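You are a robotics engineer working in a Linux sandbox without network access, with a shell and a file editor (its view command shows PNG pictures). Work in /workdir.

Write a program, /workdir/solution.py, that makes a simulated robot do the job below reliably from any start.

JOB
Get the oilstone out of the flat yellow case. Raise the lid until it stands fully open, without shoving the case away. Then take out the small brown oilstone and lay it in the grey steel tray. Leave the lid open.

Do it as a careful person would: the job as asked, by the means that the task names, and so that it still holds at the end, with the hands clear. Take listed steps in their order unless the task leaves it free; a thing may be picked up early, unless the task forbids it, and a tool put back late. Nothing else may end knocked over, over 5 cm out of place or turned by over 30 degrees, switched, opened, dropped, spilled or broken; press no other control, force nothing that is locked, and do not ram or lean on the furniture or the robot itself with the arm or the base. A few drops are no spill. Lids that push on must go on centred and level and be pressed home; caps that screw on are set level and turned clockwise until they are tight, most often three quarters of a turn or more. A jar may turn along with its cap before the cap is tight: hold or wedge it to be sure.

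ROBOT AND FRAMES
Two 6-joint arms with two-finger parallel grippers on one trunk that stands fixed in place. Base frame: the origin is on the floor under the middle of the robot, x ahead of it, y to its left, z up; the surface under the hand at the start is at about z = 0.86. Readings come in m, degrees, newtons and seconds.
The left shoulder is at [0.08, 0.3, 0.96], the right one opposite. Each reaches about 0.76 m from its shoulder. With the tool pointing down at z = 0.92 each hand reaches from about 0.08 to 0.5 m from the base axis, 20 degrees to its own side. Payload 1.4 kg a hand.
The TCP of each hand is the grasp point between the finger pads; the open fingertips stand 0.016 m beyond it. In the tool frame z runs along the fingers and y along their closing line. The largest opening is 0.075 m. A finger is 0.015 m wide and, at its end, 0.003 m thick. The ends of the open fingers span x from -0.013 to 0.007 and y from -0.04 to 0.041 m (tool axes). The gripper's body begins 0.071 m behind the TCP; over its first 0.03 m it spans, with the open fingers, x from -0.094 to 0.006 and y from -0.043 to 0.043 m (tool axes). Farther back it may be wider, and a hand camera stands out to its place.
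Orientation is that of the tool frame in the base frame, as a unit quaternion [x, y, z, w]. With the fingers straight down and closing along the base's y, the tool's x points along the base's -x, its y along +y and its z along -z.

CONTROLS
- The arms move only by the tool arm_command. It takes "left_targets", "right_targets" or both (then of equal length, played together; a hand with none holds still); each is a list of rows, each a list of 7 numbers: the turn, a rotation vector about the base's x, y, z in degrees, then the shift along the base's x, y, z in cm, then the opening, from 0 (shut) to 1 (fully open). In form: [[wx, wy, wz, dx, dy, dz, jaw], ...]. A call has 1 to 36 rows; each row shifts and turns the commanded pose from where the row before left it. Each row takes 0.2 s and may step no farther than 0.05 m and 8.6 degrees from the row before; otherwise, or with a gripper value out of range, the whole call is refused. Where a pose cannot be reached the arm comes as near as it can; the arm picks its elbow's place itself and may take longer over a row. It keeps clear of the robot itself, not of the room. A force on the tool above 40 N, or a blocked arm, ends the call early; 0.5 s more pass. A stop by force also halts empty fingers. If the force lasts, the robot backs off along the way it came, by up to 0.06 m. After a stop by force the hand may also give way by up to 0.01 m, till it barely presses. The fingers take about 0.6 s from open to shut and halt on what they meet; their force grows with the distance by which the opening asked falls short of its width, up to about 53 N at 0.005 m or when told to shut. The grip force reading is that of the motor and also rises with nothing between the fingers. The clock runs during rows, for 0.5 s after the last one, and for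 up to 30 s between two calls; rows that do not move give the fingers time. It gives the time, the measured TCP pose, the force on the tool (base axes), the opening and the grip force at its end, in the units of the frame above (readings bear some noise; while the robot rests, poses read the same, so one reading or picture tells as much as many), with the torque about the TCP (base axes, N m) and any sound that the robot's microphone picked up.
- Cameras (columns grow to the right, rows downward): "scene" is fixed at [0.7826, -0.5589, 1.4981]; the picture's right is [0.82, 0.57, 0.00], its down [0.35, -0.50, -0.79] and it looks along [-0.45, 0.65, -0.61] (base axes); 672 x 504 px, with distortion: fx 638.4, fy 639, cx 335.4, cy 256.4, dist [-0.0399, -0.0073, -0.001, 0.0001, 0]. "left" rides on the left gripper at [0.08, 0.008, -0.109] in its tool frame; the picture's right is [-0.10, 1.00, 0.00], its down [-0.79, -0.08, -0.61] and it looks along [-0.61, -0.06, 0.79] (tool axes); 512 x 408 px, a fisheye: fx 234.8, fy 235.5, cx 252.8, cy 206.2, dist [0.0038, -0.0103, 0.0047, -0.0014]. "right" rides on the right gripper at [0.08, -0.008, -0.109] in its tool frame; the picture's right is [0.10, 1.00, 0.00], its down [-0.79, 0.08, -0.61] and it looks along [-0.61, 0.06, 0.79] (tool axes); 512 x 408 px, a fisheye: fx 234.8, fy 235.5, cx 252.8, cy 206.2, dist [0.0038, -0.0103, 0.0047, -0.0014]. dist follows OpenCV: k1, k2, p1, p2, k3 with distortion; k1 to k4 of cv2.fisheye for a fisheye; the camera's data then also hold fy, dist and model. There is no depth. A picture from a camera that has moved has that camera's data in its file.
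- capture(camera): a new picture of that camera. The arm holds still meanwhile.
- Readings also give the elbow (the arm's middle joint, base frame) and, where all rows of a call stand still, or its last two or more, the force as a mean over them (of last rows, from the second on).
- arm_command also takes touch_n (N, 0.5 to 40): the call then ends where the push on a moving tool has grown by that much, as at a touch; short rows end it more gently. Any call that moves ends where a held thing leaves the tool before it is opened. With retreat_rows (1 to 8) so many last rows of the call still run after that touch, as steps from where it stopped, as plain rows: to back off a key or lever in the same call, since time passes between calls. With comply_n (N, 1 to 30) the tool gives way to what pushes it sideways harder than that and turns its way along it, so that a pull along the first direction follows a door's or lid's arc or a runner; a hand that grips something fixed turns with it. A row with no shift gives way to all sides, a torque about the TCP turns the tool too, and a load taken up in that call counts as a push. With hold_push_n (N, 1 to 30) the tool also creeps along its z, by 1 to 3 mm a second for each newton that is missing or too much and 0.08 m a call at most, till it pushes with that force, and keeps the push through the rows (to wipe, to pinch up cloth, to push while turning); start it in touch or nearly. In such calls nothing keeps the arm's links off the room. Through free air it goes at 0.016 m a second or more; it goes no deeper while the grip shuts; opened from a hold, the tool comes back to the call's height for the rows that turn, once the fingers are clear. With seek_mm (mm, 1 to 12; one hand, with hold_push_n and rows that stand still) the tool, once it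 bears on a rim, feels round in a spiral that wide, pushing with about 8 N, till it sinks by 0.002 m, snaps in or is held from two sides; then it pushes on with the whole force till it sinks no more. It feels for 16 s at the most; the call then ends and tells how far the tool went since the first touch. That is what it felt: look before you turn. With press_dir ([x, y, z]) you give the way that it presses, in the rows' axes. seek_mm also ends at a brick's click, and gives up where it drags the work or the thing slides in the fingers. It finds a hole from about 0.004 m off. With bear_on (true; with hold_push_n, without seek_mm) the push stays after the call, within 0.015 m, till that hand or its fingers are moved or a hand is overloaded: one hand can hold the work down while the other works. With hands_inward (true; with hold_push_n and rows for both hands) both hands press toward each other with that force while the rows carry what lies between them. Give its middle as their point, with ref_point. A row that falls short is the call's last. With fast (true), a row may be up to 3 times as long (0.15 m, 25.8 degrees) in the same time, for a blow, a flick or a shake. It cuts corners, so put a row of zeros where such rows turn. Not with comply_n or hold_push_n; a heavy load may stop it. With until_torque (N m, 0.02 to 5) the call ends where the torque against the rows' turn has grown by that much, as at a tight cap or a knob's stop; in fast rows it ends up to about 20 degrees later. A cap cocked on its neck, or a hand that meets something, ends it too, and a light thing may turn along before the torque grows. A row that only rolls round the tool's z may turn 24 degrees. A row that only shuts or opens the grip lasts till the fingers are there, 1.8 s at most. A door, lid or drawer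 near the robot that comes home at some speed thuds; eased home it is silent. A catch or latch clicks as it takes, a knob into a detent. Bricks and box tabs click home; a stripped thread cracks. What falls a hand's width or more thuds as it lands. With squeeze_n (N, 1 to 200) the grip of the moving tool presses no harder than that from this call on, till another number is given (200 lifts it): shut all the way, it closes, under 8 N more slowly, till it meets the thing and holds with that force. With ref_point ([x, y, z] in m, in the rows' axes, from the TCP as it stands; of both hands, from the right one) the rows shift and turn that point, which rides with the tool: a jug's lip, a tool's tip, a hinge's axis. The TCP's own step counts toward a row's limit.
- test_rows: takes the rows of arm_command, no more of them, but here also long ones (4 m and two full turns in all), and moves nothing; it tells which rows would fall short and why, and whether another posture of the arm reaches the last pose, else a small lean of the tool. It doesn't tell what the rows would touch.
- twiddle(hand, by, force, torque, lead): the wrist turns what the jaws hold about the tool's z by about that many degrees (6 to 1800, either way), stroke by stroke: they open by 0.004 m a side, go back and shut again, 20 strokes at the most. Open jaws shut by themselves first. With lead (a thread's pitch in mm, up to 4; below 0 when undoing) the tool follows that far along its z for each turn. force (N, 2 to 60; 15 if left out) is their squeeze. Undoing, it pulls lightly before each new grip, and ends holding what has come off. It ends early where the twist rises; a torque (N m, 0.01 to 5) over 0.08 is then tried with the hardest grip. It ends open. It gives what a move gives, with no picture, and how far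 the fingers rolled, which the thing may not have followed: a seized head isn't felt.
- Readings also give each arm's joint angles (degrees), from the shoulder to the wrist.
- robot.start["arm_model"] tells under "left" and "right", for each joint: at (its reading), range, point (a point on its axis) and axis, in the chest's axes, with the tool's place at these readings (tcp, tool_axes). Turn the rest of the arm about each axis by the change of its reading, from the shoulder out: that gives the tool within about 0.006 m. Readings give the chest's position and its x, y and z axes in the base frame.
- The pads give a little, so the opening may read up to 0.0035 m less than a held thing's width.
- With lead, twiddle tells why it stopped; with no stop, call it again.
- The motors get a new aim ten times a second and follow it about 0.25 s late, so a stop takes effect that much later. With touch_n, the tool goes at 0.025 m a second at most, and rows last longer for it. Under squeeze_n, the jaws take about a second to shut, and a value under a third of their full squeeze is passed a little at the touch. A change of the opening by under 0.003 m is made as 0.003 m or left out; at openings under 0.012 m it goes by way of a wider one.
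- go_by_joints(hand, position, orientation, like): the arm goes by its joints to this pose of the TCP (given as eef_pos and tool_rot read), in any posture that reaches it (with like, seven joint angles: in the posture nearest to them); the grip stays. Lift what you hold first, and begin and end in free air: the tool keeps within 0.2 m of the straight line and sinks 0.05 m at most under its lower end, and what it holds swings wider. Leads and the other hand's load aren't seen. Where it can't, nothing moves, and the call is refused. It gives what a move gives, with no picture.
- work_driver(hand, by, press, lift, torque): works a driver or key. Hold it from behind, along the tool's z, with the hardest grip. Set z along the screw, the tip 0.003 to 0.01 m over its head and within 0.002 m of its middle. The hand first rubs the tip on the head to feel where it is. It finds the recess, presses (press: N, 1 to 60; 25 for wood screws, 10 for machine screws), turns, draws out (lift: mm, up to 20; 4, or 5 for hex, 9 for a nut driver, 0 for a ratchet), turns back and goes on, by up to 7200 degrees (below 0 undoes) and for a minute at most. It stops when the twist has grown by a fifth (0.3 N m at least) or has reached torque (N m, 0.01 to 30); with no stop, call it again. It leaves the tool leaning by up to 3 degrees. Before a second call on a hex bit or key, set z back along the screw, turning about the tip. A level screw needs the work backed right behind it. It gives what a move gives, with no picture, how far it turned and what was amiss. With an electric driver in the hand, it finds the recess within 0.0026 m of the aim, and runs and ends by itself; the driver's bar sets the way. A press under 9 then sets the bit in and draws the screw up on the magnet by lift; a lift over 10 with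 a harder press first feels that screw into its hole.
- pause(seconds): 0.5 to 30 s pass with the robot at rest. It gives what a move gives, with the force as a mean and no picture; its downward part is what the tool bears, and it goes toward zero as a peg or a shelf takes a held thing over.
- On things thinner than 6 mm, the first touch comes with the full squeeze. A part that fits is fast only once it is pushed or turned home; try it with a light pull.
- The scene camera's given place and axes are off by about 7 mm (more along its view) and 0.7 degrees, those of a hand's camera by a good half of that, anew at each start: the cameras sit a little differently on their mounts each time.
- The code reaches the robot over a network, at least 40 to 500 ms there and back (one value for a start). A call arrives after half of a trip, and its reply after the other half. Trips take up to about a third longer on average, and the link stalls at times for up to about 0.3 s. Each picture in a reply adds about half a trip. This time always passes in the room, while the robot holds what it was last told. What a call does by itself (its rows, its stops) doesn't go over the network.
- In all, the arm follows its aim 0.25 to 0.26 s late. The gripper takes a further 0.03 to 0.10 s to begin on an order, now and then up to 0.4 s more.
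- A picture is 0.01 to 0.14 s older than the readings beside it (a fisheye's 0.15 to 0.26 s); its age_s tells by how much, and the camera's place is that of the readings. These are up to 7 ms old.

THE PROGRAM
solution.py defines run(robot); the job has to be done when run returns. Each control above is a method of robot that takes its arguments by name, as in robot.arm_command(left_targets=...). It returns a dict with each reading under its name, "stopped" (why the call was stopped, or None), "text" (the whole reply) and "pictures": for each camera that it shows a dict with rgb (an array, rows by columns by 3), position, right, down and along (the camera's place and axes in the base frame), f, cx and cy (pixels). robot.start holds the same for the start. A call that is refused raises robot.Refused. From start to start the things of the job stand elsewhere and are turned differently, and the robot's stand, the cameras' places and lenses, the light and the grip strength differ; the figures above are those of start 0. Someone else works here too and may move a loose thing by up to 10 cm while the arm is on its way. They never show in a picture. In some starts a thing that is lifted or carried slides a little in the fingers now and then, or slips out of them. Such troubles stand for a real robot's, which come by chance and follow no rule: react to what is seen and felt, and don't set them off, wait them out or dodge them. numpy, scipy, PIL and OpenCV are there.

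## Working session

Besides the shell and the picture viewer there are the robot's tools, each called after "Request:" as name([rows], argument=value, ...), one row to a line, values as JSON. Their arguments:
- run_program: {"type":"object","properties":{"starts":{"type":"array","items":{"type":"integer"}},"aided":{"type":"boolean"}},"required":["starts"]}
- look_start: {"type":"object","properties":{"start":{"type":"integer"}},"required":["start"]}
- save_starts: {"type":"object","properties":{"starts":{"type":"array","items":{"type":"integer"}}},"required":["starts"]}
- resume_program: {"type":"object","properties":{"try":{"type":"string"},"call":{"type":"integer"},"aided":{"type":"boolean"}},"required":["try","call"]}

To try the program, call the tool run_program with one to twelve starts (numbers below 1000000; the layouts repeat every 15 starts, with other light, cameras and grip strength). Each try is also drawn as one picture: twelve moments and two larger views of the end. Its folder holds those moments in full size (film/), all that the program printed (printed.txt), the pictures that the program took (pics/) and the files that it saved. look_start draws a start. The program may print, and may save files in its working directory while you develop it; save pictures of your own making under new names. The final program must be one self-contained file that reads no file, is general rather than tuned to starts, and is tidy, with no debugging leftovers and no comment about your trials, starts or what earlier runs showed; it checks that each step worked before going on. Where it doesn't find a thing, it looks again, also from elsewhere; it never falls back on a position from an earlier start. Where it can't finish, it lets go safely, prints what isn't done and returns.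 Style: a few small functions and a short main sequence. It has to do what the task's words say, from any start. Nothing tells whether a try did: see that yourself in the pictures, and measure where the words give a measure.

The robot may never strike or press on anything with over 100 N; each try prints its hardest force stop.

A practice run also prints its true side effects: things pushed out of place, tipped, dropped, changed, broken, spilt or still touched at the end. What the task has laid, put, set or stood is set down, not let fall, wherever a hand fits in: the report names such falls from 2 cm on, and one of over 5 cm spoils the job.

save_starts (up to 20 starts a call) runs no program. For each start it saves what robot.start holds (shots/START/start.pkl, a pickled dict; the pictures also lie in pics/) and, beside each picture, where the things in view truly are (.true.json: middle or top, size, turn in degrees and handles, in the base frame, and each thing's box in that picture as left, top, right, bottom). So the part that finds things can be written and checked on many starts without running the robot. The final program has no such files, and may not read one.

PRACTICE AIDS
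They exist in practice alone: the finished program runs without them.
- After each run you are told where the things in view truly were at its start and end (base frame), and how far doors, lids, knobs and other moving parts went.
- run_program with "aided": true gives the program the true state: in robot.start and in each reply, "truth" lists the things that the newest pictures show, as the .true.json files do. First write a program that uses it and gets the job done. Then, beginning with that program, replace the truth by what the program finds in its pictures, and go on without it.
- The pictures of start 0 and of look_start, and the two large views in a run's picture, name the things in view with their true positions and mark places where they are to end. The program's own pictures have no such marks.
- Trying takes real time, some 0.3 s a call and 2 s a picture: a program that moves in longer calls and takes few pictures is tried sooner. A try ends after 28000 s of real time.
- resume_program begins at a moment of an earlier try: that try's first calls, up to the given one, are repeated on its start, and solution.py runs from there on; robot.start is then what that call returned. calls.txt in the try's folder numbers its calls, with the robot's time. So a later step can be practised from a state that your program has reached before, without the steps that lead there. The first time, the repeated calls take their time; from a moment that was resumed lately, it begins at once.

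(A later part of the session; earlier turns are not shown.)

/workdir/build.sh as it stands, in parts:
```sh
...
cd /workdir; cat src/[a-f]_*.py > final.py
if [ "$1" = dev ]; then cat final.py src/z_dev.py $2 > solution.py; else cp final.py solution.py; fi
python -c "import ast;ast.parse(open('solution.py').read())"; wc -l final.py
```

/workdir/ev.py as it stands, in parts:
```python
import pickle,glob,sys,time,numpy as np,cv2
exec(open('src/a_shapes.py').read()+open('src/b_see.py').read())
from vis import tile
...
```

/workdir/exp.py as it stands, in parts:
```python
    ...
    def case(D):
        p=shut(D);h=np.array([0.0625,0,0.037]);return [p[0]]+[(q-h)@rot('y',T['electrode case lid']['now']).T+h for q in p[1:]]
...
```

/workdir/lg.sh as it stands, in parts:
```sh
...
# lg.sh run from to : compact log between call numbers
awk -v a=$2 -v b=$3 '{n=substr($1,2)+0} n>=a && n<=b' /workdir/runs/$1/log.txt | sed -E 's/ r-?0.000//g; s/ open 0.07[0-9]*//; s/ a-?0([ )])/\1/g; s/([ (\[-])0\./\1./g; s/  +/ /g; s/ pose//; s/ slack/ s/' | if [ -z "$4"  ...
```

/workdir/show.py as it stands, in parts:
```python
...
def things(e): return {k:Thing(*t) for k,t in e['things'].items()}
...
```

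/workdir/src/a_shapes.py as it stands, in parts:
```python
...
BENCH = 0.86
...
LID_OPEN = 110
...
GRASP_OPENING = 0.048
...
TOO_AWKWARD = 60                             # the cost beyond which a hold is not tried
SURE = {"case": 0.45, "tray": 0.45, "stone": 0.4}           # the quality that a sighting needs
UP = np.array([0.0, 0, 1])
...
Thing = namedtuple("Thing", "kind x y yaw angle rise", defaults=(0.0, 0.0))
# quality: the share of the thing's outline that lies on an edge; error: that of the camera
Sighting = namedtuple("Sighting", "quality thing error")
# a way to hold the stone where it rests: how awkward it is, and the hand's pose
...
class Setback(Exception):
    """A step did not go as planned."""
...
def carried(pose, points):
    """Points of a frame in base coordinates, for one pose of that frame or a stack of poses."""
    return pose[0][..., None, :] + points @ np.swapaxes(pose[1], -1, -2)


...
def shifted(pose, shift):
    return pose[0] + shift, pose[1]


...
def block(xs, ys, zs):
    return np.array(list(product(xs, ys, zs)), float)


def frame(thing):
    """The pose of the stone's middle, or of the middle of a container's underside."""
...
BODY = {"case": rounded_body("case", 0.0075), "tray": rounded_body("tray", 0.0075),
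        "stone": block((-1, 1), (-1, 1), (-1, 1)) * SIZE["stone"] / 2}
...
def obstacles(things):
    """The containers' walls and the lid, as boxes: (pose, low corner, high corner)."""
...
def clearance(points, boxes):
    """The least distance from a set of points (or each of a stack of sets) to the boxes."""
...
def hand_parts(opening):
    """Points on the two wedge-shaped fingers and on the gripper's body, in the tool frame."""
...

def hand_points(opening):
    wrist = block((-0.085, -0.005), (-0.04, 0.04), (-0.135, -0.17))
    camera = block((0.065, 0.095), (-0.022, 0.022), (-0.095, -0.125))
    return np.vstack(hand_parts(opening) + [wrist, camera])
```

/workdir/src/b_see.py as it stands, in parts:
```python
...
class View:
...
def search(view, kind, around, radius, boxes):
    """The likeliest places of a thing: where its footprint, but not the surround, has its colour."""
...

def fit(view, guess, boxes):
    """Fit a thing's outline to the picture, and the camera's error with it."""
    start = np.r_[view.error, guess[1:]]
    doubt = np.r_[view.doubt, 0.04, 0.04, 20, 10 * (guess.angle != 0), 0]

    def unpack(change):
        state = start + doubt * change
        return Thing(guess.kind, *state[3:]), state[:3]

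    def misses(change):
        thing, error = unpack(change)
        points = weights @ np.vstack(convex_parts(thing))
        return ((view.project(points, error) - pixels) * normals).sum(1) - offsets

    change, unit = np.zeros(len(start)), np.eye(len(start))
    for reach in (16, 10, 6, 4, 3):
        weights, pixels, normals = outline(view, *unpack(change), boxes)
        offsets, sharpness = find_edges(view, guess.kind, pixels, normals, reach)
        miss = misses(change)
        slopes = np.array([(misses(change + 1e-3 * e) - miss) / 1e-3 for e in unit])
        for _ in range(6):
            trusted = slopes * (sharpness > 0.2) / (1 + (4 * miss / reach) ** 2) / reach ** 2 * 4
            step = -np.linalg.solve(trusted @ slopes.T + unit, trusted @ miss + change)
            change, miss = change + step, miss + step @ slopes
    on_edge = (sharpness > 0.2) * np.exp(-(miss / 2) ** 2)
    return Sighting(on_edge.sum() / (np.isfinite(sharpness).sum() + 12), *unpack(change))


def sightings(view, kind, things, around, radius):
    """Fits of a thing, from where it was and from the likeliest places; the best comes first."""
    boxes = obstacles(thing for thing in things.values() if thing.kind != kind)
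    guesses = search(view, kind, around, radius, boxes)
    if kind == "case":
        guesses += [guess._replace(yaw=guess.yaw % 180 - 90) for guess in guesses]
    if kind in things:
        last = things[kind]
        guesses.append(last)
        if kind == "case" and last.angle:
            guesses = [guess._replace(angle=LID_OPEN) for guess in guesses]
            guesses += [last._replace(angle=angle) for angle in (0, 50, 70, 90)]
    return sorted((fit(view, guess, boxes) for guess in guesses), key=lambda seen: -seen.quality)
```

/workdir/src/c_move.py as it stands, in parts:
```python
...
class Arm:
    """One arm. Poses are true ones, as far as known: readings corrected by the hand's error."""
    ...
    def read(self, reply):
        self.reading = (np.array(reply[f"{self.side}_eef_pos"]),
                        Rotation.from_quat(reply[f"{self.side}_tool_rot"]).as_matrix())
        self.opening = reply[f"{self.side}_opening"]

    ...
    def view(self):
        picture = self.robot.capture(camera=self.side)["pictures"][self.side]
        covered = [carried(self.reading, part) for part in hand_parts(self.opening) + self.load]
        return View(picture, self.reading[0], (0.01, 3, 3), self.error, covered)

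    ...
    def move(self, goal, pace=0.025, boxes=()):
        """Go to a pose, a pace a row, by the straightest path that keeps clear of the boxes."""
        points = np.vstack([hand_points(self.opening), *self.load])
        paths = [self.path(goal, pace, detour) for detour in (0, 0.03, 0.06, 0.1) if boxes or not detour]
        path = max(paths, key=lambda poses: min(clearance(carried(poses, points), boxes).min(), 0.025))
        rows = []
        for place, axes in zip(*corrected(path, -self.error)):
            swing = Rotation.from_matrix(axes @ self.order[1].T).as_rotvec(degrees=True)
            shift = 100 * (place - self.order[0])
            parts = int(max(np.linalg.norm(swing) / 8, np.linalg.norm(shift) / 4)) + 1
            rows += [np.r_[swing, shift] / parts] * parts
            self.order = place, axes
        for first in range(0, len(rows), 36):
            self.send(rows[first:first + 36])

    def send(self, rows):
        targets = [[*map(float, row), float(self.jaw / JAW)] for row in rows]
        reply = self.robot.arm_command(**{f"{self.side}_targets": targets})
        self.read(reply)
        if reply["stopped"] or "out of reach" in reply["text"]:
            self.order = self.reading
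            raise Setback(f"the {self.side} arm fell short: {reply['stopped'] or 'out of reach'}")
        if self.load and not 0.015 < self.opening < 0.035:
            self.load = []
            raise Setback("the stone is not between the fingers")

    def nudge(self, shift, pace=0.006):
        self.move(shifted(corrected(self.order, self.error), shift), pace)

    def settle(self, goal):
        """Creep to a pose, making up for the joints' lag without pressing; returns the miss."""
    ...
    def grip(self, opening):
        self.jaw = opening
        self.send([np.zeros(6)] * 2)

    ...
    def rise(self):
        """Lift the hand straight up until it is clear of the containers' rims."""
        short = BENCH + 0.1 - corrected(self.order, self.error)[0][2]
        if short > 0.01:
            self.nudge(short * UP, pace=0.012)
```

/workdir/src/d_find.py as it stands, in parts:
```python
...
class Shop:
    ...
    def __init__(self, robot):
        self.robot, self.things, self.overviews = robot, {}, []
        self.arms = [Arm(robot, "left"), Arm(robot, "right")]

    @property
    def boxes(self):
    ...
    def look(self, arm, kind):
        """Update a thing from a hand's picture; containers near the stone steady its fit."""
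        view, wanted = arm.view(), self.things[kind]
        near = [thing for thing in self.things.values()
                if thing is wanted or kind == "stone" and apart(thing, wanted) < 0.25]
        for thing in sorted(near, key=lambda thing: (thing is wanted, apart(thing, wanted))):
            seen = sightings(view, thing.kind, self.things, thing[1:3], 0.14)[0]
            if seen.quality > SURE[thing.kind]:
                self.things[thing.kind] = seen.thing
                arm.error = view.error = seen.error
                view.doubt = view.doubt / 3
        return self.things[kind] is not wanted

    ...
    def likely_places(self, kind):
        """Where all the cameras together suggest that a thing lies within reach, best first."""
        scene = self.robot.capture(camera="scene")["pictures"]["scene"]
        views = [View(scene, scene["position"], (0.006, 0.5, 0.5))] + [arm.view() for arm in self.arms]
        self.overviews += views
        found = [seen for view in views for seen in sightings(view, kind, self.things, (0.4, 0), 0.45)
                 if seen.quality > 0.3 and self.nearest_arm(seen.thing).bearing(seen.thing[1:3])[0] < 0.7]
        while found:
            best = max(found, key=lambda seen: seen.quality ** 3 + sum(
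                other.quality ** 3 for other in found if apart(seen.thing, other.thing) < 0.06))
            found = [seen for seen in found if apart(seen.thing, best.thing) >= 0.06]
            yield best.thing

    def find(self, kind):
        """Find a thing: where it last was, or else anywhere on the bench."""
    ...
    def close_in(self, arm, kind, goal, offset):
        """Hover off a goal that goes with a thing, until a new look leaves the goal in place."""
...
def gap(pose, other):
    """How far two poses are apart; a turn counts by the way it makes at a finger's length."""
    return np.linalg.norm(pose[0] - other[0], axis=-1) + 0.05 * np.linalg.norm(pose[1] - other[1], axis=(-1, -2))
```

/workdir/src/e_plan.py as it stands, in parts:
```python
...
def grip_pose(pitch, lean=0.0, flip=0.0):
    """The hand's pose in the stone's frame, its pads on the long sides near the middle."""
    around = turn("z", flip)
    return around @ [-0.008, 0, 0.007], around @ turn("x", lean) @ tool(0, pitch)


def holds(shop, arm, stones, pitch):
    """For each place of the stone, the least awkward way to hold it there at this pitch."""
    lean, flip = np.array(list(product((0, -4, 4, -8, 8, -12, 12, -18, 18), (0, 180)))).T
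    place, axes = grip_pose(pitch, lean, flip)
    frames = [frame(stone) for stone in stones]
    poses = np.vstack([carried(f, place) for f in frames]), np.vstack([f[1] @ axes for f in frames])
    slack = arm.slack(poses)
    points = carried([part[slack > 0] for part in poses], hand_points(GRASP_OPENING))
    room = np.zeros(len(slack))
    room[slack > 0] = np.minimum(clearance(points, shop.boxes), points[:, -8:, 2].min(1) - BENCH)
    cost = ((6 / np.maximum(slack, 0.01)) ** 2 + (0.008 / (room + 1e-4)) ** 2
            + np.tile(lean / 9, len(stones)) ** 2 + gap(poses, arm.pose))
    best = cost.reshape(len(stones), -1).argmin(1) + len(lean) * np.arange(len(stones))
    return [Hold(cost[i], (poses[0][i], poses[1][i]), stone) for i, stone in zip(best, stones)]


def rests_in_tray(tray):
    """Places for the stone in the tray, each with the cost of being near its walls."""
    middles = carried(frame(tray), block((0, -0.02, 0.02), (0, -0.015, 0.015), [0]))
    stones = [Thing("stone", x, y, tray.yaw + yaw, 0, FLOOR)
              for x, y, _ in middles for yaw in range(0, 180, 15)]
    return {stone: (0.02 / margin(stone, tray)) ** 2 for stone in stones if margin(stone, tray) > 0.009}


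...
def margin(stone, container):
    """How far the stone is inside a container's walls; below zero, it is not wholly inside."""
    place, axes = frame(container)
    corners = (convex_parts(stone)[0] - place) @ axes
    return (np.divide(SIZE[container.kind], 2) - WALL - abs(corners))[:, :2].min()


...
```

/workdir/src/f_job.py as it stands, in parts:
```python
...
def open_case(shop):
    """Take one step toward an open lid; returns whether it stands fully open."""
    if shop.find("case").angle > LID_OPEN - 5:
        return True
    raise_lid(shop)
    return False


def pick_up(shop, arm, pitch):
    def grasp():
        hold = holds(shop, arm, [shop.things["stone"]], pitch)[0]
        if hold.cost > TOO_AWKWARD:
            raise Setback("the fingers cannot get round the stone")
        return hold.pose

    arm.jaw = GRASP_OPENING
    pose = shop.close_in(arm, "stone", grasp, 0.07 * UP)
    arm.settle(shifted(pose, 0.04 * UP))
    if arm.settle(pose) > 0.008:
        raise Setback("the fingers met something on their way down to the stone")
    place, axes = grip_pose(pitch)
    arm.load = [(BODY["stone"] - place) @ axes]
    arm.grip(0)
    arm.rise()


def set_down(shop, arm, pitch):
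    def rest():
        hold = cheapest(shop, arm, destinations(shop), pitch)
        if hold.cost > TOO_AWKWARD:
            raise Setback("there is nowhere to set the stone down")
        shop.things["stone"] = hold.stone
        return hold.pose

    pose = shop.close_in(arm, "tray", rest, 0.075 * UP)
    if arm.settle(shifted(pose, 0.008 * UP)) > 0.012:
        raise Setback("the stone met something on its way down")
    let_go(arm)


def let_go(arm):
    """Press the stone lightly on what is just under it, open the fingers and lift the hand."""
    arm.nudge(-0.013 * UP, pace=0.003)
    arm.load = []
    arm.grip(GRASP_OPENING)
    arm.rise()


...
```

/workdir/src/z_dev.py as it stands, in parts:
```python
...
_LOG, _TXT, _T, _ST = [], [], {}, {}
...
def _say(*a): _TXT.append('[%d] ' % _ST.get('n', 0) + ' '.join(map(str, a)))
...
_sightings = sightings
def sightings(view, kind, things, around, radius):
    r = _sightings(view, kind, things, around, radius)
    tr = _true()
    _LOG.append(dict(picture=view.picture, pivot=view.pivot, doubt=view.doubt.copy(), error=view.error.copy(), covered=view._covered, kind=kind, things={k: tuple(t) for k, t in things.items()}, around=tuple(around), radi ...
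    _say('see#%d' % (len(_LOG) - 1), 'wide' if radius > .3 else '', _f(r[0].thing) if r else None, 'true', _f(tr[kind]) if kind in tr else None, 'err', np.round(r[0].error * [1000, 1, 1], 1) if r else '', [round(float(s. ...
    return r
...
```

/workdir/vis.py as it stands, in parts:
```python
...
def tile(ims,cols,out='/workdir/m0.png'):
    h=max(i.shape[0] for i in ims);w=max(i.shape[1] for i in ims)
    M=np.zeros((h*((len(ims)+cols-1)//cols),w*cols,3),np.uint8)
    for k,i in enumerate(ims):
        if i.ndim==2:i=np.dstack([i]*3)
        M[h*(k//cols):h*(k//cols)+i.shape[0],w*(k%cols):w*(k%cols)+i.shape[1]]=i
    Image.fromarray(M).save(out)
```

View /workdir/m0.png

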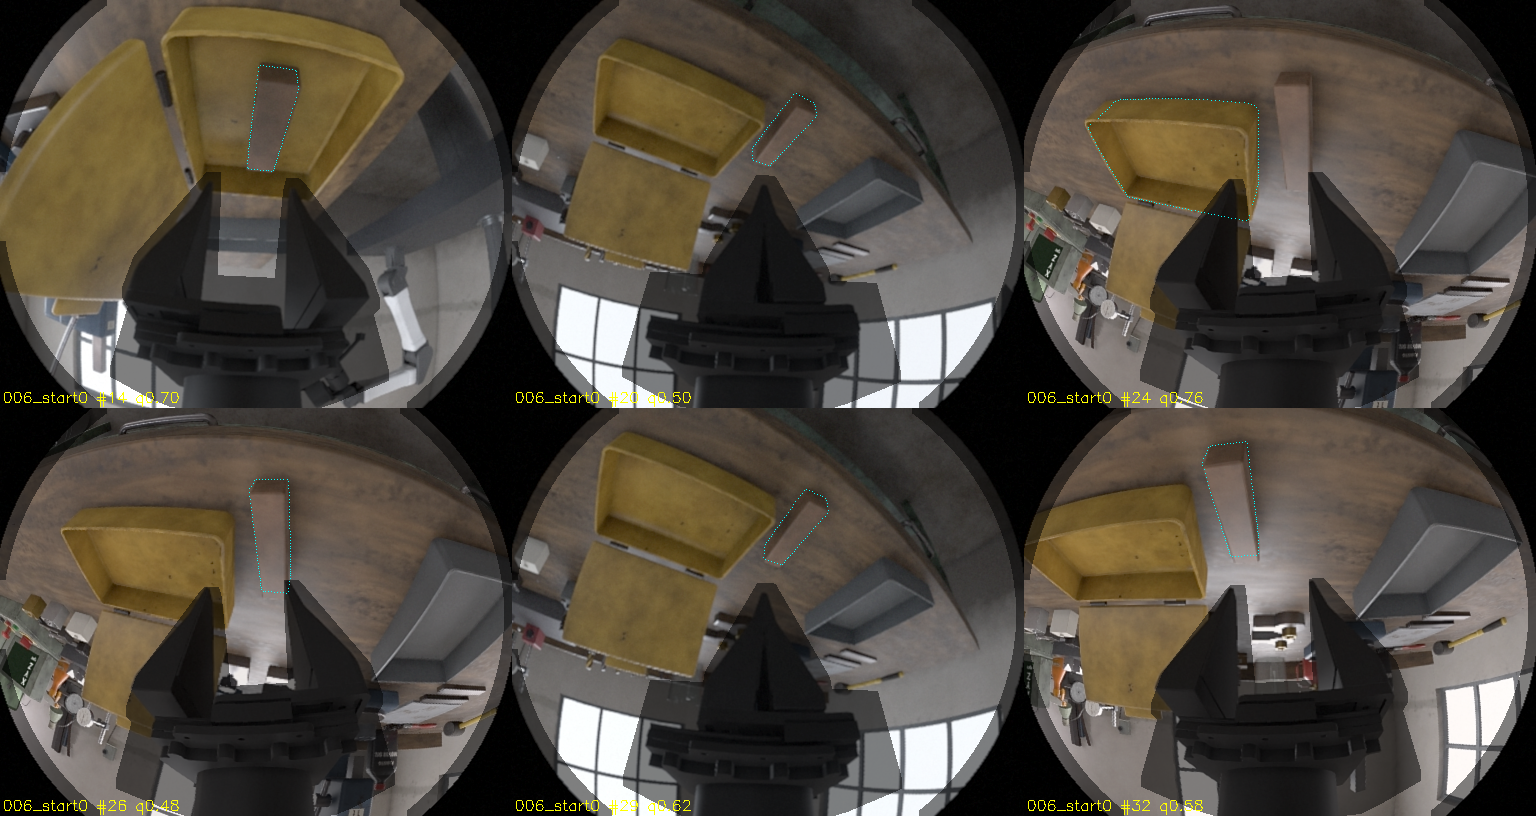

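```bash
cd /workdir && cat > ed.py <<'E'
def sub(f,*pairs):
    s=open('/workdir/src/'+f).read()
    for a,b in zip(pairs[::2],pairs[1::2]):
        if isinstance(a,tuple):
            i=s.index(a[0]);j=s.index(a[1],i+1) if a[1] else len(s);s=s[:i]+b+s[j:]
        else:
            assert s.count(a)==1,(s.count(a),a);s=s.replace(a,b)
    open('/workdir/src/'+f,'w').write(s)
E
python - <<'E'
from ed import sub
sub('a_shapes.py','''# quality: the share of the thing's outline that lies on an edge; error: that of the camera
Sighting = namedtuple("Sighting", "quality thing error")''','''# quality: the share of the outline that lies on an edge; size: its length; error: the camera's
Sighting = namedtuple("Sighting", "quality size thing error")''',
('def hand_points',None),'''def hand_points(opening):
    """Points all over the hand: first on the fingers, then on the body, the wrist and the camera."""
    body = block(np.linspace(-0.094, 0.006, 5), np.linspace(-0.043, 0.043, 4), (-0.062, -0.1))
    wrist = block((-0.08, -0.044, -0.008), (-0.036, 0, 0.036), (-0.135, -0.17))
    camera = block((0.065, 0.08, 0.095), (-0.022, 0, 0.022), (-0.095, -0.125))
    return [np.vstack(hand_parts(opening)[:2]), np.vstack([body, wrist, camera])]

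''')
sub('b_see.py','def fit(view, guess, boxes):','def fit(view, guess, boxes, swing):',
'10 * (guess.angle != 0)','swing * (guess.angle != 0)',
('    return Sighting(',None),'''    size = np.isfinite(sharpness).sum() + 12
    return Sighting(on_edge.sum() / size, size, *unpack(change))


def guesses(view, last, radius, boxes, swing):
    """Poses to start fitting from: the thing's last one and the likeliest places around it."""
    places = search(view, last.kind, last[1:3], radius, boxes)
    if last.kind == "case":
        places += [place._replace(yaw=place.yaw % 180 - 90) for place in places]
        places = [place._replace(angle=last.angle) for place in places]
        places += [last._replace(angle=angle) for angle in (0, 50, 70, 90) if swing and last.angle]
    if last.kind == "stone":
        places += [place._replace(angle=angle) for place in places for angle in (-30, 30)]
    return places + [last]


def sightings(view, last, radius, others, swing=10):
    """Fits of a thing, the best supported first. Swing is the doubt about its angle."""
    boxes = obstacles(thing for thing in others if thing.kind != last.kind)
    underside = block(np.linspace(-0.05, 0.05, 21), (-0.012, 0.012), [-0.011])
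    fits = [fit(view, guess, boxes, swing) for guess in guesses(view, last, radius, boxes, swing)]
    if last.kind == "stone":                 # it can only lean if a rim props it up
        fits = [seen for seen in fits if not seen.thing.angle or abs(seen.thing.angle) > 15
                and clearance(carried(frame(seen.thing), underside), boxes) < 0.008]
    return sorted(fits, key=lambda seen: (0.4 - seen.quality) * seen.size)

''')
sub('c_move.py','np.vstack([hand_points(self.opening), *self.load])','np.vstack(hand_points(self.opening) + self.load)','(0, 0.03, 0.06, 0.1)','(0, 0.02, 0.04, 0.07)',
('''        if reply["stopped"] or''','''    def nudge'''),'''        short = reply["stopped"] or "out of reach" in reply["text"]
        if short:
            self.order = self.reading
        if self.load and not 0.015 < self.opening < 0.035:
            self.load = []
            raise Setback("the stone is not between the fingers")
        if short:
            raise Setback(f"the {self.side} arm fell short ({reply['stopped'] or 'out of reach'})")

''')
sub('d_find.py',('            seen = sightings(view, thing.kind','        return self.things[kind] is not'),'''            fits = sightings(view, thing, 0.14, self.things.values(), 10 * (thing is wanted))
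            if fits and fits[0].quality > SURE[thing.kind]:
                self.things[thing.kind] = fits[0].thing
                arm.error = view.error = fits[0].error
                view.doubt = view.doubt / 3
''',
'''        found = [seen for view in views for seen in sightings(view, kind, self.things, (0.4, 0), 0.45)
''','''        last = self.things.get(kind, Thing(kind, 0, 0, 0))._replace(x=0.4, y=0)
        found = [seen for view in views for seen in sightings(view, last, 0.45, self.things.values())
''',
'''        self.arms = [Arm(robot, "left"), Arm(robot, "right")]
''','''        self.arms = [Arm(robot, "left"), Arm(robot, "right")]
        self.laid = False                    # whether the stone was set down where it lies
''')
sub('e_plan.py',('    lean, flip = np.array','    best = cost'),'''    tips = (0, 12, 24) if stones[0].angle else (0,)
    tip, lean, flip = np.array(list(product(tips, (0, -4, 4, -8, 8, -12, 12, -18, 18), (0, 180)))).T
    place, axes = grip_pose(pitch + tip, lean, flip)
    frames = [frame(stone) for stone in stones]
    poses = np.vstack([carried(f, place) for f in frames]), np.vstack([f[1] @ axes for f in frames])
    slack = arm.slack(poses)
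    cost = ((6 / np.maximum(slack, 0.01)) ** 2 + np.tile(np.hypot(tip, lean) / 9, len(stones)) ** 2
            + gap(poses, arm.pose))
    fingers, rest = [carried([part[slack > 0] for part in poses], points)
                     for points in hand_points(GRASP_OPENING)]
    room = np.minimum(clearance(rest, shop.boxes), rest[..., 2].min(1) - BENCH)
    cost[slack > 0] += ((0.01 / (clearance(fingers, shop.boxes) + 0.004)) ** 2
                        + (0.01 / np.maximum(room, 1e-4)) ** 2)
''')
sub('f_job.py','''    if shop.find("case").angle > LID_OPEN - 5:
        return True
''','''    case = shop.find("case")
    if case.angle > LID_OPEN - 6:
        shop.things["case"] = case._replace(angle=LID_OPEN)
        return True
''',
('def pick_up','def set_down'),'''def way_from_walls(shop):
    """The sideways shift of the hand that centres a finger between the stone and a near wall."""
    stone = frame(shop.things["stone"])
    sides = np.array([carried(stone, block((-0.02, 0.02), [y], [0])) for y in (-0.0125, 0.0125)])
    gaps = np.minimum(clearance(sides, shop.boxes), 0.028)
    return stone[1][:, 1] * (gaps[1] - gaps[0]) / 2


def drag_clear(arm, pose, way):
    """Slide the stone away from a wall, with the shut fingertips pressing on its top."""
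    way = way / np.linalg.norm(way)
    arm.grip(0)
    arm.settle(shifted(pose, 0.04 * UP))
    arm.settle(shifted(pose, 0.022 * UP))
    arm.nudge(-0.014 * UP, pace=0.003)
    arm.nudge(0.03 * way, pace=0.003)
    arm.rise()


def descend(arm, pose):
    """Lower the hand to a pose in stages; if it meets something, lift it again and return False."""
    if all(arm.settle(shifted(pose, height * UP)) < 0.008 for height in (0.042, 0.02, 0)):
        return True
    arm.move(shifted(pose, 0.055 * UP), pace=0.01)
    return False


def pick_up(shop, arm, pitch):
    def grasp():
        hold = holds(shop, arm, [shop.things["stone"]], pitch)[0]
        if hold.cost > TOO_AWKWARD:
            raise Setback("the hand cannot get to the stone")
        return hold.pose

    arm.jaw = GRASP_OPENING
    pose = shop.close_in(arm, "stone", grasp, 0.07 * UP)
    way = way_from_walls(shop)
    if np.linalg.norm(way) > 0.0065:
        drag_clear(arm, pose, way)
        raise Setback("the stone had to be drawn away from a wall first")
    if not any(descend(arm, shifted(pose, way + side * pose[1][:, 1])) for side in (0, 0.005, -0.005)):
        raise Setback("the fingers met something on their way down to the stone")
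    place, axes = grip_pose(pitch)
    arm.load, shop.laid = [(BODY["stone"] - place) @ axes], False
    arm.grip(0)
    arm.rise()


''',
'''    let_go(arm)

''','''    let_go(arm)
    shop.laid = True

''',
'''    if margin(stone''','''    if shop.laid and not stone.angle and margin(stone''')
sub('z_dev.py','''def sightings(view, kind, things, around, radius):
    r = _sightings(view, kind, things, around, radius)''','''def sightings(view, last, radius, others, swing=10):
    r = _sightings(view, last, radius, others, swing); kind = last.kind; things = {t.kind: t for t in others}''',
'around=tuple(around)','last=tuple(last), swing=swing')
E
cat > src/y_drop.py <<'E'

# dev: put the stone against a wall first, to practise the drag
_sd = set_down
def set_down(shop, arm, pitch):
    if _ST.get('done'): return _sd(shop, arm, pitch)
    _ST['done'] = 1
    c = shop.things['case']; s = 1 if c.y < -0.175 else -1
    _say('>> DEV shove')
    arm.settle((np.array([c.x + s * 0.025, c.y, BENCH + 0.03]), arm.pose[1]))
    arm.settle((np.array([c.x + s * 0.04, c.y, BENCH + 0.027]), arm.pose[1]))
    arm.load = []; arm.grip(0.031); arm.rise()
    raise Setback('dev')
E
./build.sh dev src/y_drop.py
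```

```text
819 final.py
```

Request:
run_program(starts=[12,13,7], aided=true)

```text
start 12: the program ran to its end; ended at 322 s after 185 calls; force stops 0; side effects: none; picture: runs/007_start12/film.png
truly, at the start (base frame, m): electrode case lid middle [0.519, -0.2, 0.904], turned to -0.0 degrees (shut 0.0, open 110.0); oilstone middle [0.52, -0.2, 0.875], turned -90.0 degrees; arbor tray top [0.531, 0.03, 0.864], turned 69.0 degrees; yellow electrode case middle [0.52, -0.2, 0.878], turned -90.0 degrees; middle bench drawer middle [0.58, -0.25, 0.71], slid to 0.0 (shut 0.0, open 0.36); left bench drawer middle [0.58, 0.23, 0.71], slid to 0.0 (shut 0.0, open 0.36); arbor tray middle [0.531, 0.03, 0.88], turned 69.0 degrees; bright burr middle [0.71, 0.291, 0.866], slid to -0.0 (shut 0.0, open 0.003); steel flat middle [0.71, 0.37, 0.866], turned -90.0 degrees; nylon blank middle [0.71, -0.43, 0.882], turned -90.0 degrees; nylon pip middle [0.71, -0.43, 0.904], slid to -0.0 (shut 0.0, open 0.005); aluminium blank middle [0.695, -0.51, 0.882], turned -90.0 degrees; aluminium pip middle [0.695, -0.51, 0.904], slid to -0.0 (shut 0.0, open 0.005); knurled nut middle [0.75, -0.2, 0.898], turned -90.0 degrees; dull burr middle [0.77, 0.291, 0.866], slid to 0.0 (shut 0.0, open 0.003); fixture plate middle [0.75, -0.16, 0.882], turned -90.0 degrees
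truly, at the end (base frame, m): electrode case lid middle [0.637, -0.195, 0.954], turned to 110.0 degrees (shut 0.0, open 110.0); oilstone middle [0.536, 0.019, 0.875], turned -126.0 degrees; arbor tray top [0.531, 0.03, 0.864], turned 70.0 degrees; yellow electrode case middle [0.546, -0.198, 0.878], turned -88.0 degrees; arbor tray middle [0.531, 0.03, 0.88], turned 70.0 degrees
truly, parts that move: electrode case lid turns from 0 (shut) to 110 (open) degrees: -0 at the start, -0 to 110 on the way, 110 at the end; middle bench drawer slides from 0 (shut) to 360 (open) mm: 0 at the start, 0 to 0 on the way, 0 at the end; left bench drawer slides from 0 (shut) to 360 (open) mm: 0 at the start, 0 to 0 on the way, 0 at the end; bright burr slides from 0 (shut) to 3 (open) mm: -0 at the start, -0 to -0 on the way, -0 at the end; nylon pip slides from 0 (shut) to 5 (open) mm: -0 at the start, -0 to -0 on the way, -0 at the end; aluminium pip slides from 0 (shut) to 5 (open) mm: -0 at the start, -0 to -0 on the way, -0 at the end; dull burr slides from 0 (shut) to 3 (open) mm: 0 at the start, 0 to 0 on the way, 0 at the end; brass pip slides from 0 (shut) to 5 (open) mm: 0 at the start, 0 to 0 on the way, 0 at the end
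Trying again: the stone is not between the fingers.
Trying again: the stone is not between the fingers.
Trying again: dev.
Trying again: the stone had to be drawn away from a wall first.
Trying again: the stone had to be drawn away from a wall first.
Trying again: the stone is not between the fingers.
Done: the lid stands open and the oilstone lies in the tray.

start 13: the program ran to its end; ended at 200 s after 121 calls; force stops 0; side effects: none; picture: runs/007_start13/film.png
truly, at the start (base frame, m): electrode case lid middle [0.469, -0.15, 0.904], turned to -0.0 degrees (shut 0.0, open 110.0); oilstone middle [0.47, -0.15, 0.875], turned -90.0 degrees; arbor tray top [0.512, 0.113, 0.864], turned -93.0 degrees; yellow electrode case middle [0.47, -0.15, 0.878], turned -90.0 degrees; arbor tray middle [0.512, 0.113, 0.88], turned -93.0 degrees; left bench drawer middle [0.53, 0.28, 0.71], slid to 0.0 (shut 0.0, open 0.36); middle bench drawer middle [0.53, -0.2, 0.71], slid to 0.0 (shut 0.0, open 0.36); bright burr middle [0.66, 0.341, 0.866], slid to -0.0 (shut 0.0, open 0.003); nylon blank middle [0.66, -0.38, 0.882], turned -90.0 degrees; steel flat middle [0.66, 0.42, 0.866], turned -90.0 degrees; aluminium blank middle [0.645, -0.46, 0.882], turned -90.0 degrees; aluminium pip middle [0.645, -0.46, 0.904], slid to -0.0 (shut 0.0, open 0.005); dull burr middle [0.72, 0.341, 0.866], slid to 0.0 (shut 0.0, open 0.003); knurled nut middle [0.7, -0.15, 0.898], turned -90.0 degrees; steel flat middle [0.72, 0.42, 0.866], turned -90.0 degrees; brass blank middle [0.64, -0.55, 0.882], turned -90.0 degrees
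truly, at the end (base frame, m): electrode case lid middle [0.547, -0.154, 0.954], turned to 110.0 degrees (shut 0.0, open 110.0); oilstone middle [0.499, 0.085, 0.875], turned -124.0 degrees; arbor tray top [0.512, 0.113, 0.864], turned -93.0 degrees; yellow electrode case middle [0.457, -0.149, 0.878], turned -93.0 degrees; arbor tray middle [0.512, 0.113, 0.88], turned -93.0 degrees; nylon blank middle [0.66, -0.38, 0.882], turned -90.0 degrees; bright burr middle [0.66, 0.341, 0.866], slid to -0.0 (shut 0.0, open 0.003); aluminium blank middle [0.645, -0.46, 0.882], turned -90.0 degrees; steel flat middle [0.66, 0.42, 0.866], turned -90.0 degrees; left bench drawer middle [0.53, 0.28, 0.71], slid to 0.0 (shut 0.0, open 0.36); middle bench drawer middle [0.53, -0.2, 0.71], slid to 0.0 (shut 0.0, open 0.36)
truly, parts that move: electrode case lid turns from 0 (shut) to 110 (open) degrees: -0 at the start, -0 to 110 on the way, 110 at the end; left bench drawer slides from 0 (shut) to 360 (open) mm: 0 at the start, 0 to 0 on the way, 0 at the end; middle bench drawer slides from 0 (shut) to 360 (open) mm: 0 at the start, 0 to 0 on the way, 0 at the end; bright burr slides from 0 (shut) to 3 (open) mm: -0 at the start, -0 to -0 on the way, -0 at the end; aluminium pip slides from 0 (shut) to 5 (open) mm: -0 at the start, -0 to -0 on the way, -0 at the end; dull burr slides from 0 (shut) to 3 (open) mm: 0 at the start, 0 to 0 on the way, 0 at the end; brass pip slides from 0 (shut) to 5 (open) mm: 0 at the start, 0 to 0 on the way, 0 at the end; front bush slides from 0 (shut) to 16 (open) mm: 0 at the start, 0 to 0 on the way, 0 at the end
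Trying again: dev.
Trying again: the stone had to be drawn away from a wall first.
Done: the lid stands open and the oilstone lies in the tray.

start 7: the program ran to its end; ended at 234 s after 151 calls; force stops 0; side effects: none; picture: runs/007_start7/film.png
truly, at the start (base frame, m): electrode case lid middle [0.569, -0.2, 0.904], turned to -0.0 degrees (shut 0.0, open 110.0); oilstone middle [0.57, -0.2, 0.875], turned -90.0 degrees; arbor tray top [0.63, 0.16, 0.864], turned -144.0 degrees; yellow electrode case middle [0.57, -0.2, 0.878], turned -90.0 degrees; arbor tray middle [0.63, 0.16, 0.88], turned -144.0 degrees; middle bench drawer middle [0.63, -0.25, 0.71], slid to 0.0 (shut 0.0, open 0.36); left bench drawer middle [0.63, 0.23, 0.71], slid to 0.0 (shut 0.0, open 0.36); bright burr middle [0.76, 0.291, 0.866], slid to -0.0 (shut 0.0, open 0.003); steel flat middle [0.76, 0.37, 0.866], turned -90.0 degrees; nylon blank middle [0.76, -0.43, 0.882], turned -90.0 degrees; aluminium blank middle [0.745, -0.51, 0.882], turned -90.0 degrees; knurled nut middle [0.8, -0.2, 0.898], turned -90.0 degrees; fixture plate middle [0.8, -0.16, 0.882], turned -90.0 degrees; steel flat middle [0.82, 0.37, 0.866], turned -90.0 degrees; knurled nut middle [0.8, -0.12, 0.898], turned -90.0 degrees
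truly, at the end (base frame, m): electrode case lid middle [0.67, -0.198, 0.954], turned to 110.0 degrees (shut 0.0, open 110.0); oilstone middle [0.616, 0.155, 0.875], turned -173.0 degrees; arbor tray top [0.63, 0.16, 0.864], turned -144.0 degrees; yellow electrode case middle [0.579, -0.2, 0.878], turned -89.0 degrees; arbor tray middle [0.63, 0.16, 0.88], turned -144.0 degrees
truly, parts that move: electrode case lid turns from 0 (shut) to 110 (open) degrees: -0 at the start, -0 to 110 on the way, 110 at the end; middle bench drawer slides from 0 (shut) to 360 (open) mm: 0 at the start, 0 to 0 on the way, 0 at the end; left bench drawer slides from 0 (shut) to 360 (open) mm: 0 at the start, 0 to 0 on the way, 0 at the end; bright burr slides from 0 (shut) to 3 (open) mm: -0 at the start, -0 to -0 on the way, -0 at the end; front bush slides from 0 (shut) to 16 (open) mm: 0 at the start, 0 to 0 on the way, 0 at the end; press ram slides from 0 (shut) to 60 (open) mm: 0 at the start, 0 to 0 on the way, 0 at the end; press lever turns from 0 (shut) to 150 (open) degrees: 0 at the start, 0 to 0 on the way, 0 at the end; rear bush slides from 0 (shut) to 16 (open) mm: 0 at the start, 0 to 0 on the way, 0 at the end
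Trying again: dev.
Trying again: the stone had to be drawn away from a wall first.
Trying again: the stone had to be drawn away from a wall first.
Done: the lid stands open and the oilstone lies in the tray.
```

```bash
cd /workdir && for r in 007_start12 007_start13 007_start7; do echo == $r; grep ">>\|!!" runs/$r/log.txt | grep -v choose | cut -c1-24 | tr '\n' ' '; echo; done; cat > rel.py <<'E'
import sys,re
# rel.py run a b : hand pose, stone, case
for l in open(f'/workdir/runs/{sys.argv[1]}/log.txt'):
    n=int(l[1:l.index(']')])
    if not int(sys.argv[2])<=n<=int(sys.argv[3]):continue
    l=l.strip()
    for a,b in ((r' r-?0.000',''),(r' a-?0([ )])',r'\1'),(r'([ (\[r-])0\.(\d)',r'\1.\2'),(r'  +',' '),(' pose',''),(' slack',' s'),(r' a110',''),(r'\. ',' '),(r'\.\]',']'),(r'\[ ','['),('case','c'),('stone','st'),(' open','')): l=re.sub(a,b,l)
    print(l)
E
for r in 007_start12 007_start13; do n=$(grep -m1 drag_clear runs/$r/log.txt | sed 's/\[\([0-9]*\).*/\1/'); python rel.py $r $n $((n+13)); done
```

```text
== 007_start12
[15] >> raise_lid [44] >> pick_up right 36 [58] !! Setback pick_up  [61] >> pick_up right 36 [74] !! Setback pick_up  [76] >> pick_up right 36 [92] >> DEV shove [104] >> pick_up right 3 [106] >> drag_clear righ [117] !! Setback pick_up [119] >> pick_up right 3 [123] >> drag_clear righ [133] !! Setback pick_up [135] >> pick_up right 3 [150] !! Setback pick_up [153] >> pick_up right 3 [167] >> set_down right  [175] >> let_go right 
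== 007_start13
[15] >> raise_lid [41] >> pick_up right 36 [57] >> DEV shove [69] >> pick_up left 36 [73] >> drag_clear left [84] !! Setback pick_up  [87] >> pick_up right 36 [103] >> set_down right  [111] >> let_go right 
== 007_start7
[15] >> raise_lid [41] >> pick_up right 36 [56] >> DEV shove [68] >> pick_up right 22 [70] >> drag_clear right [82] !! Setback pick_up  [84] >> pick_up right 22 [86] >> drag_clear right [98] !! Setback pick_up  [100] >> pick_up right 3 [112] >> set_down right  [118] >> let_go right [124] >> pick_up left 36 [139] >> set_down left 3 [142] >> let_go left 
[106] see#28 c(.551 -.197 6) true c(.541 -.200 3) err [-.1 2.8 3.1] [.67, .67, .32, .29, .04]
[106] see#29 st(.584 -.182 88) true st(.574 -.196 -95 r.004) err [1.6 2.4 3.1] [.67, .66, .52, .37, .27]
[106] >> drag_clear right
[107] r 2 [.59 -.203 .081] [-16 32 71] lag [1 -0 -6] s 3.6 .0000 c(.541 -.200 3) st(.574 -.196 -95 r.004)
[108] r 5 [.585 -.193 .058] [-16 33 74] lag [3 -3 -6] s 14.2 .0000 c(.541 -.200 3) st(.574 -.196 -95 r.004)
[109] r 1 [.585 -.191 .057] [-16 33 73] lag [3 -4 -7] s 14.9 .0000 c(.541 -.200 3) st(.574 -.196 -95 r.004)
[110] r 1 [.584 -.19 .058] [-16 33 74] lag [3 -4 -7] s 15.1 .0000 c(.541 -.200 3) st(.574 -.196 -95 r.004)
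[111] r 3 [.583 -.19 .045] [-17 33 73] lag [2 -3 -2] s 19.0 .0000 c(.541 -.200 3) st(.574 -.196 -95 r.004)
[112] r 1 [.583 -.19 .044] [-17 33 73] lag [2 -3 1] s 19.6 .0000 c(.541 -.200 3) st(.574 -.196 -95 r.004)
[113] r 1 [.583 -.189 .045] [-17 33 73] lag [1 -2 5] s 20.0 .0000 c(.541 -.200 3) st(.574 -.196 -95 r.004)
[114] r 1 [.583 -.19 .044] [-17 33 73] lag [1 -2 8] s 20.5 .0000 c(.541 -.200 3) st(.574 -.196 -95 r.004)
[115] r 5 [.588 -.188 .043] [-20 33 73] lag [6 0 21] s 23.2 .0000 c(.541 -.200 3) st(.578 -.194 -95 r.004)
[116] r 11 [.581 -.187 .044] [-24 33 73] lag [28 -0 22] s 38.3 .0000 c(.541 -.200 3) st(.575 -.194 -95 r.004)
[117] r 7 [.555 -.187 .097] [-18 33 73] lag [3 -0 -3] s 21.2 .0000 c(.541 -.200 3) st(.570 -.193 -94 r.004)
[117] !! Setback pick_up the st had to be drawn away from a wall first
[118] r 14 [.539 -.194 .134] [-24 0 1] lag [4 -1 -6] s 21.2 .0000 c(.541 -.200 3) st(.570 -.193 -94 r.004)
[119] see#30 c(.544 -.205 7) true c(.541 -.200 3) err [-1 3.3 1.2] [.8, .8, .28, .28, .16]
[119] see#31 st(.579 -.195 91) true st(.570 -.193 -94 r.004) err [1.1 3 1.1] [.54, .53]
[119] >> choose_grip
[119] >> pick_up right 30
[73] see#20 c(.457 -.159 -8) true c(.457 -.149 -3) err [-1.9 .5 .6] [.82, .25, .21, .22, .13]
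[73] see#21 st(.420 -.170 85) true st(.422 -.156 -90 r.004) err [-2.4 .5 .7] [.8, .8, .71, .51, .26]
[73] >> drag_clear left
[74] l 2 [.416 -.163 .086] [-32 -22 -38] lag [-2 -0 -1] s 2.8 .0000 c(.457 -.149 -3) st(.422 -.156 -90 r.004)
[75] l 5 [.42 -.163 .064] [-31 -21 -38] lag [-3 -1 5] s 3.3 .0000 c(.457 -.149 -3) st(.422 -.156 -90 r.004)
[76] l 1 [.42 -.163 .057] [-30 -21 -38] lag [-3 -2 2] s 4.3 .0000 c(.457 -.149 -3) st(.422 -.156 -90 r.004)
[77] l 1 [.42 -.163 .059] [-30 -21 -38] lag [-3 -3 3] s 4.1 .0000 c(.457 -.149 -3) st(.422 -.156 -90 r.004)
[78] l 4 [.42 -.162 .044] [-31 -21 -38] lag [-4 -2 8] s 8.3 .0000 c(.457 -.149 -3) st(.422 -.156 -90 r.004)
[79] l 1 [.42 -.162 .044] [-31 -21 -38] lag [-4 -3 11] s 8.5 .0000 c(.457 -.149 -3) st(.422 -.156 -90 r.004)
[80] l 1 [.422 -.164 .044] [-31 -21 -38] lag [-2 -4 14] s 9.3 .0000 c(.457 -.149 -3) st(.423 -.157 -90 r.004)
[81] l 1 [.422 -.164 .044] [-32 -21 -38] lag [-1 -6 17] s 10.8 .0000 c(.457 -.149 -3) st(.423 -.157 -90 r.004)
[82] l 5 [.425 -.168 .043] [-34 -22 -38] lag [2 -10 30] s 13.2 .0000 c(.457 -.149 -3) st(.425 -.161 -90 r.004)
[83] l 10 [.449 -.174 .042] [-34 -24 -39] lag [-4 -13 30] s 2.6 .0000 c(.457 -.149 -3) st(.438 -.168 -88 r.004)
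[84] l 8 [.451 -.161 .091] [-36 -22 -41] lag [-2 -1 -9] s 2.3 .0000 c(.457 -.149 -3) st(.438 -.168 -88 r.004)
[84] !! Setback pick_up the st had to be drawn away from a wall first
[85] l 20 [.296 .301 .217] [-33 -9 -13] lag [-4 1 -3] s 21.2 .0000 c(.457 -.149 -3) st(.438 -.168 -88 r.004)
[86] r 7 [.37 -.189 .139] [-24 0 0] lag [-3 -2 -1] s 32.0 .0304 c(.457 -.149 -3) st(.438 -.168 -88 r.004)
```

```bash
cd /workdir && python rel.py 007_start12 55 58; python rel.py 007_start12 72 74; python rel.py 007_start12 90 102;python rel.py 007_start12 129 133; python rel.py 007_start12 147 150;python rel.py 007_start12 165 168; python rel.py 007_start7 79 82; python rel.py 007_start7 95 98
```

```text
[55] r 1 [.533 -.193 .022] [-6 36 79] lag [-1 0 11] s 15.5 .0478 c(.520 -.200 0) st(.520 -.200 -90 r.004)
[56] r 1 [.533 -.193 .022] [-7 36 79] lag [-2 0 14] s 16.1 .0478 c(.520 -.200 0) st(.520 -.200 -90 r.004)
[57] r 2 [.537 -.192 .021] [-8 36 79] lag [2 1 14] s 16.1 .0244 c(.520 -.200 0) st(.533 -.201 -91 a3 r.004)
[58] EXTRA {'stopped in row 8 (right hand)': 'the held thing left the tool; the commanded is now the measured one'} stopped in row 8 (right hand): the held thing left the tool; the commanded is now the measured one
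[58] r 8 [.535 -.193 .077] [-8 35 79] lag [0 0 0] s 2.8 .0000 c(.520 -.200 0) st(.528 -.199 -88 r.004)
[58] !! Setback pick_up the st is not between the fingers
[72] r 1 [.538 -.193 .023] [-10 36 82] lag [5 0 17] s 27.4 .0478 c(.520 -.200 0) st(.528 -.199 -88 r.004)
[73] r 2 [.534 -.192 .022] [-9 37 81] lag [1 2 16] s 27.4 .0244 c(.524 -.199 0) st(.531 -.198 -89 a4 r.004)
[74] EXTRA {'stopped in row 8 (right hand)': 'the held thing left the tool; the commanded is now the measured one'} stopped in row 8 (right hand): the held thing left the tool; the commanded is now the measured one
[74] r 8 [.533 -.194 .103] [-9 35 82] lag [0 0 0] s 6.7 .0000 c(.524 -.199 0) st(.530 -.199 -94 r.004)
[74] !! Setback pick_up the st is not between the fingers
[90] r 1 [.54 -.195 .022] [-9 35 75] lag [-0 -1 12] s 24.5 .0481 c(.524 -.199 0) st(.530 -.199 -94 r.004)
[91] r 2 [.544 -.195 .022] [-10 35 75] lag [4 0 12] s 24.5 .0246 c(.524 -.198 0) st(.541 -.199 -96 r.004)
[92] r 8 [.54 -.195 .098] [-8 35 75] lag [-0 0 -2] s 1.6 .0246 c(.524 -.198 0) st(.536 -.199 -96 a2 r.079)
[92] >> DEV shove
[93] r 12 [.561 -.195 .031] [-7 35 76] lag [1 0 -1] s 9.8 .0246 c(.524 -.198 0) st(.557 -.197 -96 a2 r.012)
[94] r 1 [.56 -.195 .027] [-7 35 76] lag [1 0 -3] s 10.4 .0246 c(.524 -.198 0) st(.556 -.197 -96 a2 r.008)
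[95] r 1 [.56 -.195 .028] [-7 35 76] lag [1 0 -5] s 10.1 .0246 c(.524 -.198 0) st(.556 -.197 -96 a2 r.008)
[96] r 1 [.559 -.194 .027] [-7 35 76] lag [0 1 -7] s 9.7 .0246 c(.524 -.198 0) st(.555 -.198 -96 a3 r.008)
[97] r 3 [.568 -.195 .035] [-7 35 76] lag [-7 1 1] s 3.4 .0246 c(.526 -.198 0) st(.563 -.197 -96 a3 r.015)
[98] r 2 [.573 -.194 .033] [-7 35 76] lag [-7 1 5] s 1.5 .0246 c(.531 -.199 1) st(.569 -.197 -96 a2 r.014)
[99] r 1 [.575 -.194 .031] [-7 36 76] lag [-6 1 8] s 1.8 .0246 c(.534 -.199 1) st(.571 -.196 -96 a2 r.012)
[100] r 1 [.575 -.194 .026] [-7 36 76] lag [-6 2 6] s 2.4 .0244 c(.536 -.199 2) st(.571 -.196 -96 a2 r.007)
[101] r 2 [.576 -.193 .024] [-7 36 77] lag [-5 3 4] s 2.4 .0304 c(.540 -.200 3) st(.573 -.196 -95 r.004)
[102] r 7 [.584 -.196 .093] [-15 35 77] lag [2 0 -7] s 3.4 .0306 c(.541 -.200 3) st(.574 -.196 -95 r.004)
[129] r 1 [.58 -.185 .043] [-12 28 75] lag [1 -2 12] s 9.9 .0000 c(.541 -.200 3) st(.570 -.192 -94 r.004)
[130] r 1 [.58 -.186 .043] [-12 28 75] lag [1 -2 14] s 10.1 .0000 c(.541 -.200 3) st(.570 -.192 -94 r.004)
[131] r 5 [.58 -.186 .042] [-13 29 75] lag [1 -2 28] s 12.7 .0000 c(.541 -.200 3) st(.570 -.192 -94 r.004)
[132] r 11 [.577 -.185 .043] [-18 28 75] lag [28 -2 28] s 29.2 .0000 c(.541 -.200 3) st(.570 -.192 -94 r.004)
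[133] r 8 [.552 -.183 .104] [-12 29 74] lag [3 -0 4] s 9.1 .0000 c(.541 -.200 3) st(.567 -.192 -94 r.004)
[133] !! Setback pick_up the st had to be drawn away from a wall first
[147] r 1 [.57 -.187 .023] [-13 34 74] lag [1 -3 9] s 20.9 .0477 c(.541 -.200 3) st(.567 -.192 -94 r.004)
[148] r 1 [.57 -.187 .022] [-13 34 74] lag [1 -3 13] s 21.6 .0477 c(.541 -.200 3) st(.567 -.192 -94 r.004)
[149] r 2 [.568 -.186 .022] [-13 35 73] lag [-2 -2 12] s 21.6 .0246 c(.543 -.199 2) st(.564 -.191 -94 a2 r.004)
[150] EXTRA {'stopped in row 6 (right hand)': 'the held thing left the tool; the commanded is now the measured one'} stopped in row 6 (right hand): the held thing left the tool; the commanded is now the measured one
[150] r 8 [.571 -.187 .073] [-14 34 74] lag [0 0 0] s 9.4 .0000 c(.543 -.199 2) st(.566 -.192 -96 r.004)
[150] !! Setback pick_up the st is not between the fingers
[165] r 1 [.573 -.185 .023] [-15 34 72] lag [2 -1 11] s 22.5 .0485 c(.543 -.199 2) st(.566 -.192 -96 r.004)
[166] r 2 [.57 -.184 .022] [-15 34 71] lag [-1 0 10] s 22.5 .0246 c(.546 -.198 2) st(.566 -.191 -97 a2 r.004)
[167] r 8 [.568 -.185 .1 ] [-14 34 72] lag [-3 -1 0] s 2.9 .0246 c(.546 -.198 2) st(.564 -.191 -97 a2 r.082)
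[167] >> set_down right 36
[168] r 10 [.524 .058 .092] [-33 17 32] lag [-4 -3 -4] s 2.7 .0246 c(.546 -.198 2) st(.521 .053 -110 a3 r.070)
[79] r 1 [.619 -.2 .044] [-18 19 78] lag [0 1 18] s 3.8 .0000 c(.578 -.200 1) st(.615 -.197 -91 r.004)
[80] r 5 [.619 -.2 .043] [-18 19 78] lag [0 2 31] s 6.3 .0000 c(.578 -.200 1) st(.615 -.197 -91 r.004)
[81] r 11 [.614 -.199 .043] [-24 19 78] lag [26 1 31] s 22.8 .0000 c(.578 -.200 1) st(.615 -.197 -91 r.004)
[82] r 8 [.589 -.199 .104] [-17 19 77] lag [1 2 4] s 2.6 .0000 c(.578 -.200 1) st(.611 -.198 -91 r.004)
[82] !! Setback pick_up the st had to be drawn away from a wall first
[95] r 1 [.616 -.199 .047] [-18 19 77] lag [2 0 21] s 7.1 .0000 c(.578 -.200 1) st(.611 -.198 -91 r.004)
[96] r 5 [.616 -.199 .045] [-19 19 77] lag [2 0 33] s 9.7 .0000 c(.578 -.200 1) st(.611 -.198 -91 r.004)
[97] r 10 [.612 -.198 .046] [-25 18 77] lag [28 -0 34] s 26.1 .0000 c(.578 -.200 1) st(.611 -.198 -91 r.004)
[98] r 8 [.584 -.198 .105] [-17 18 76] lag [1 -0 5] s 6.0 .0000 c(.578 -.200 1) st(.607 -.197 -92 r.004)
[98] !! Setback pick_up the st had to be drawn away from a wall first
```

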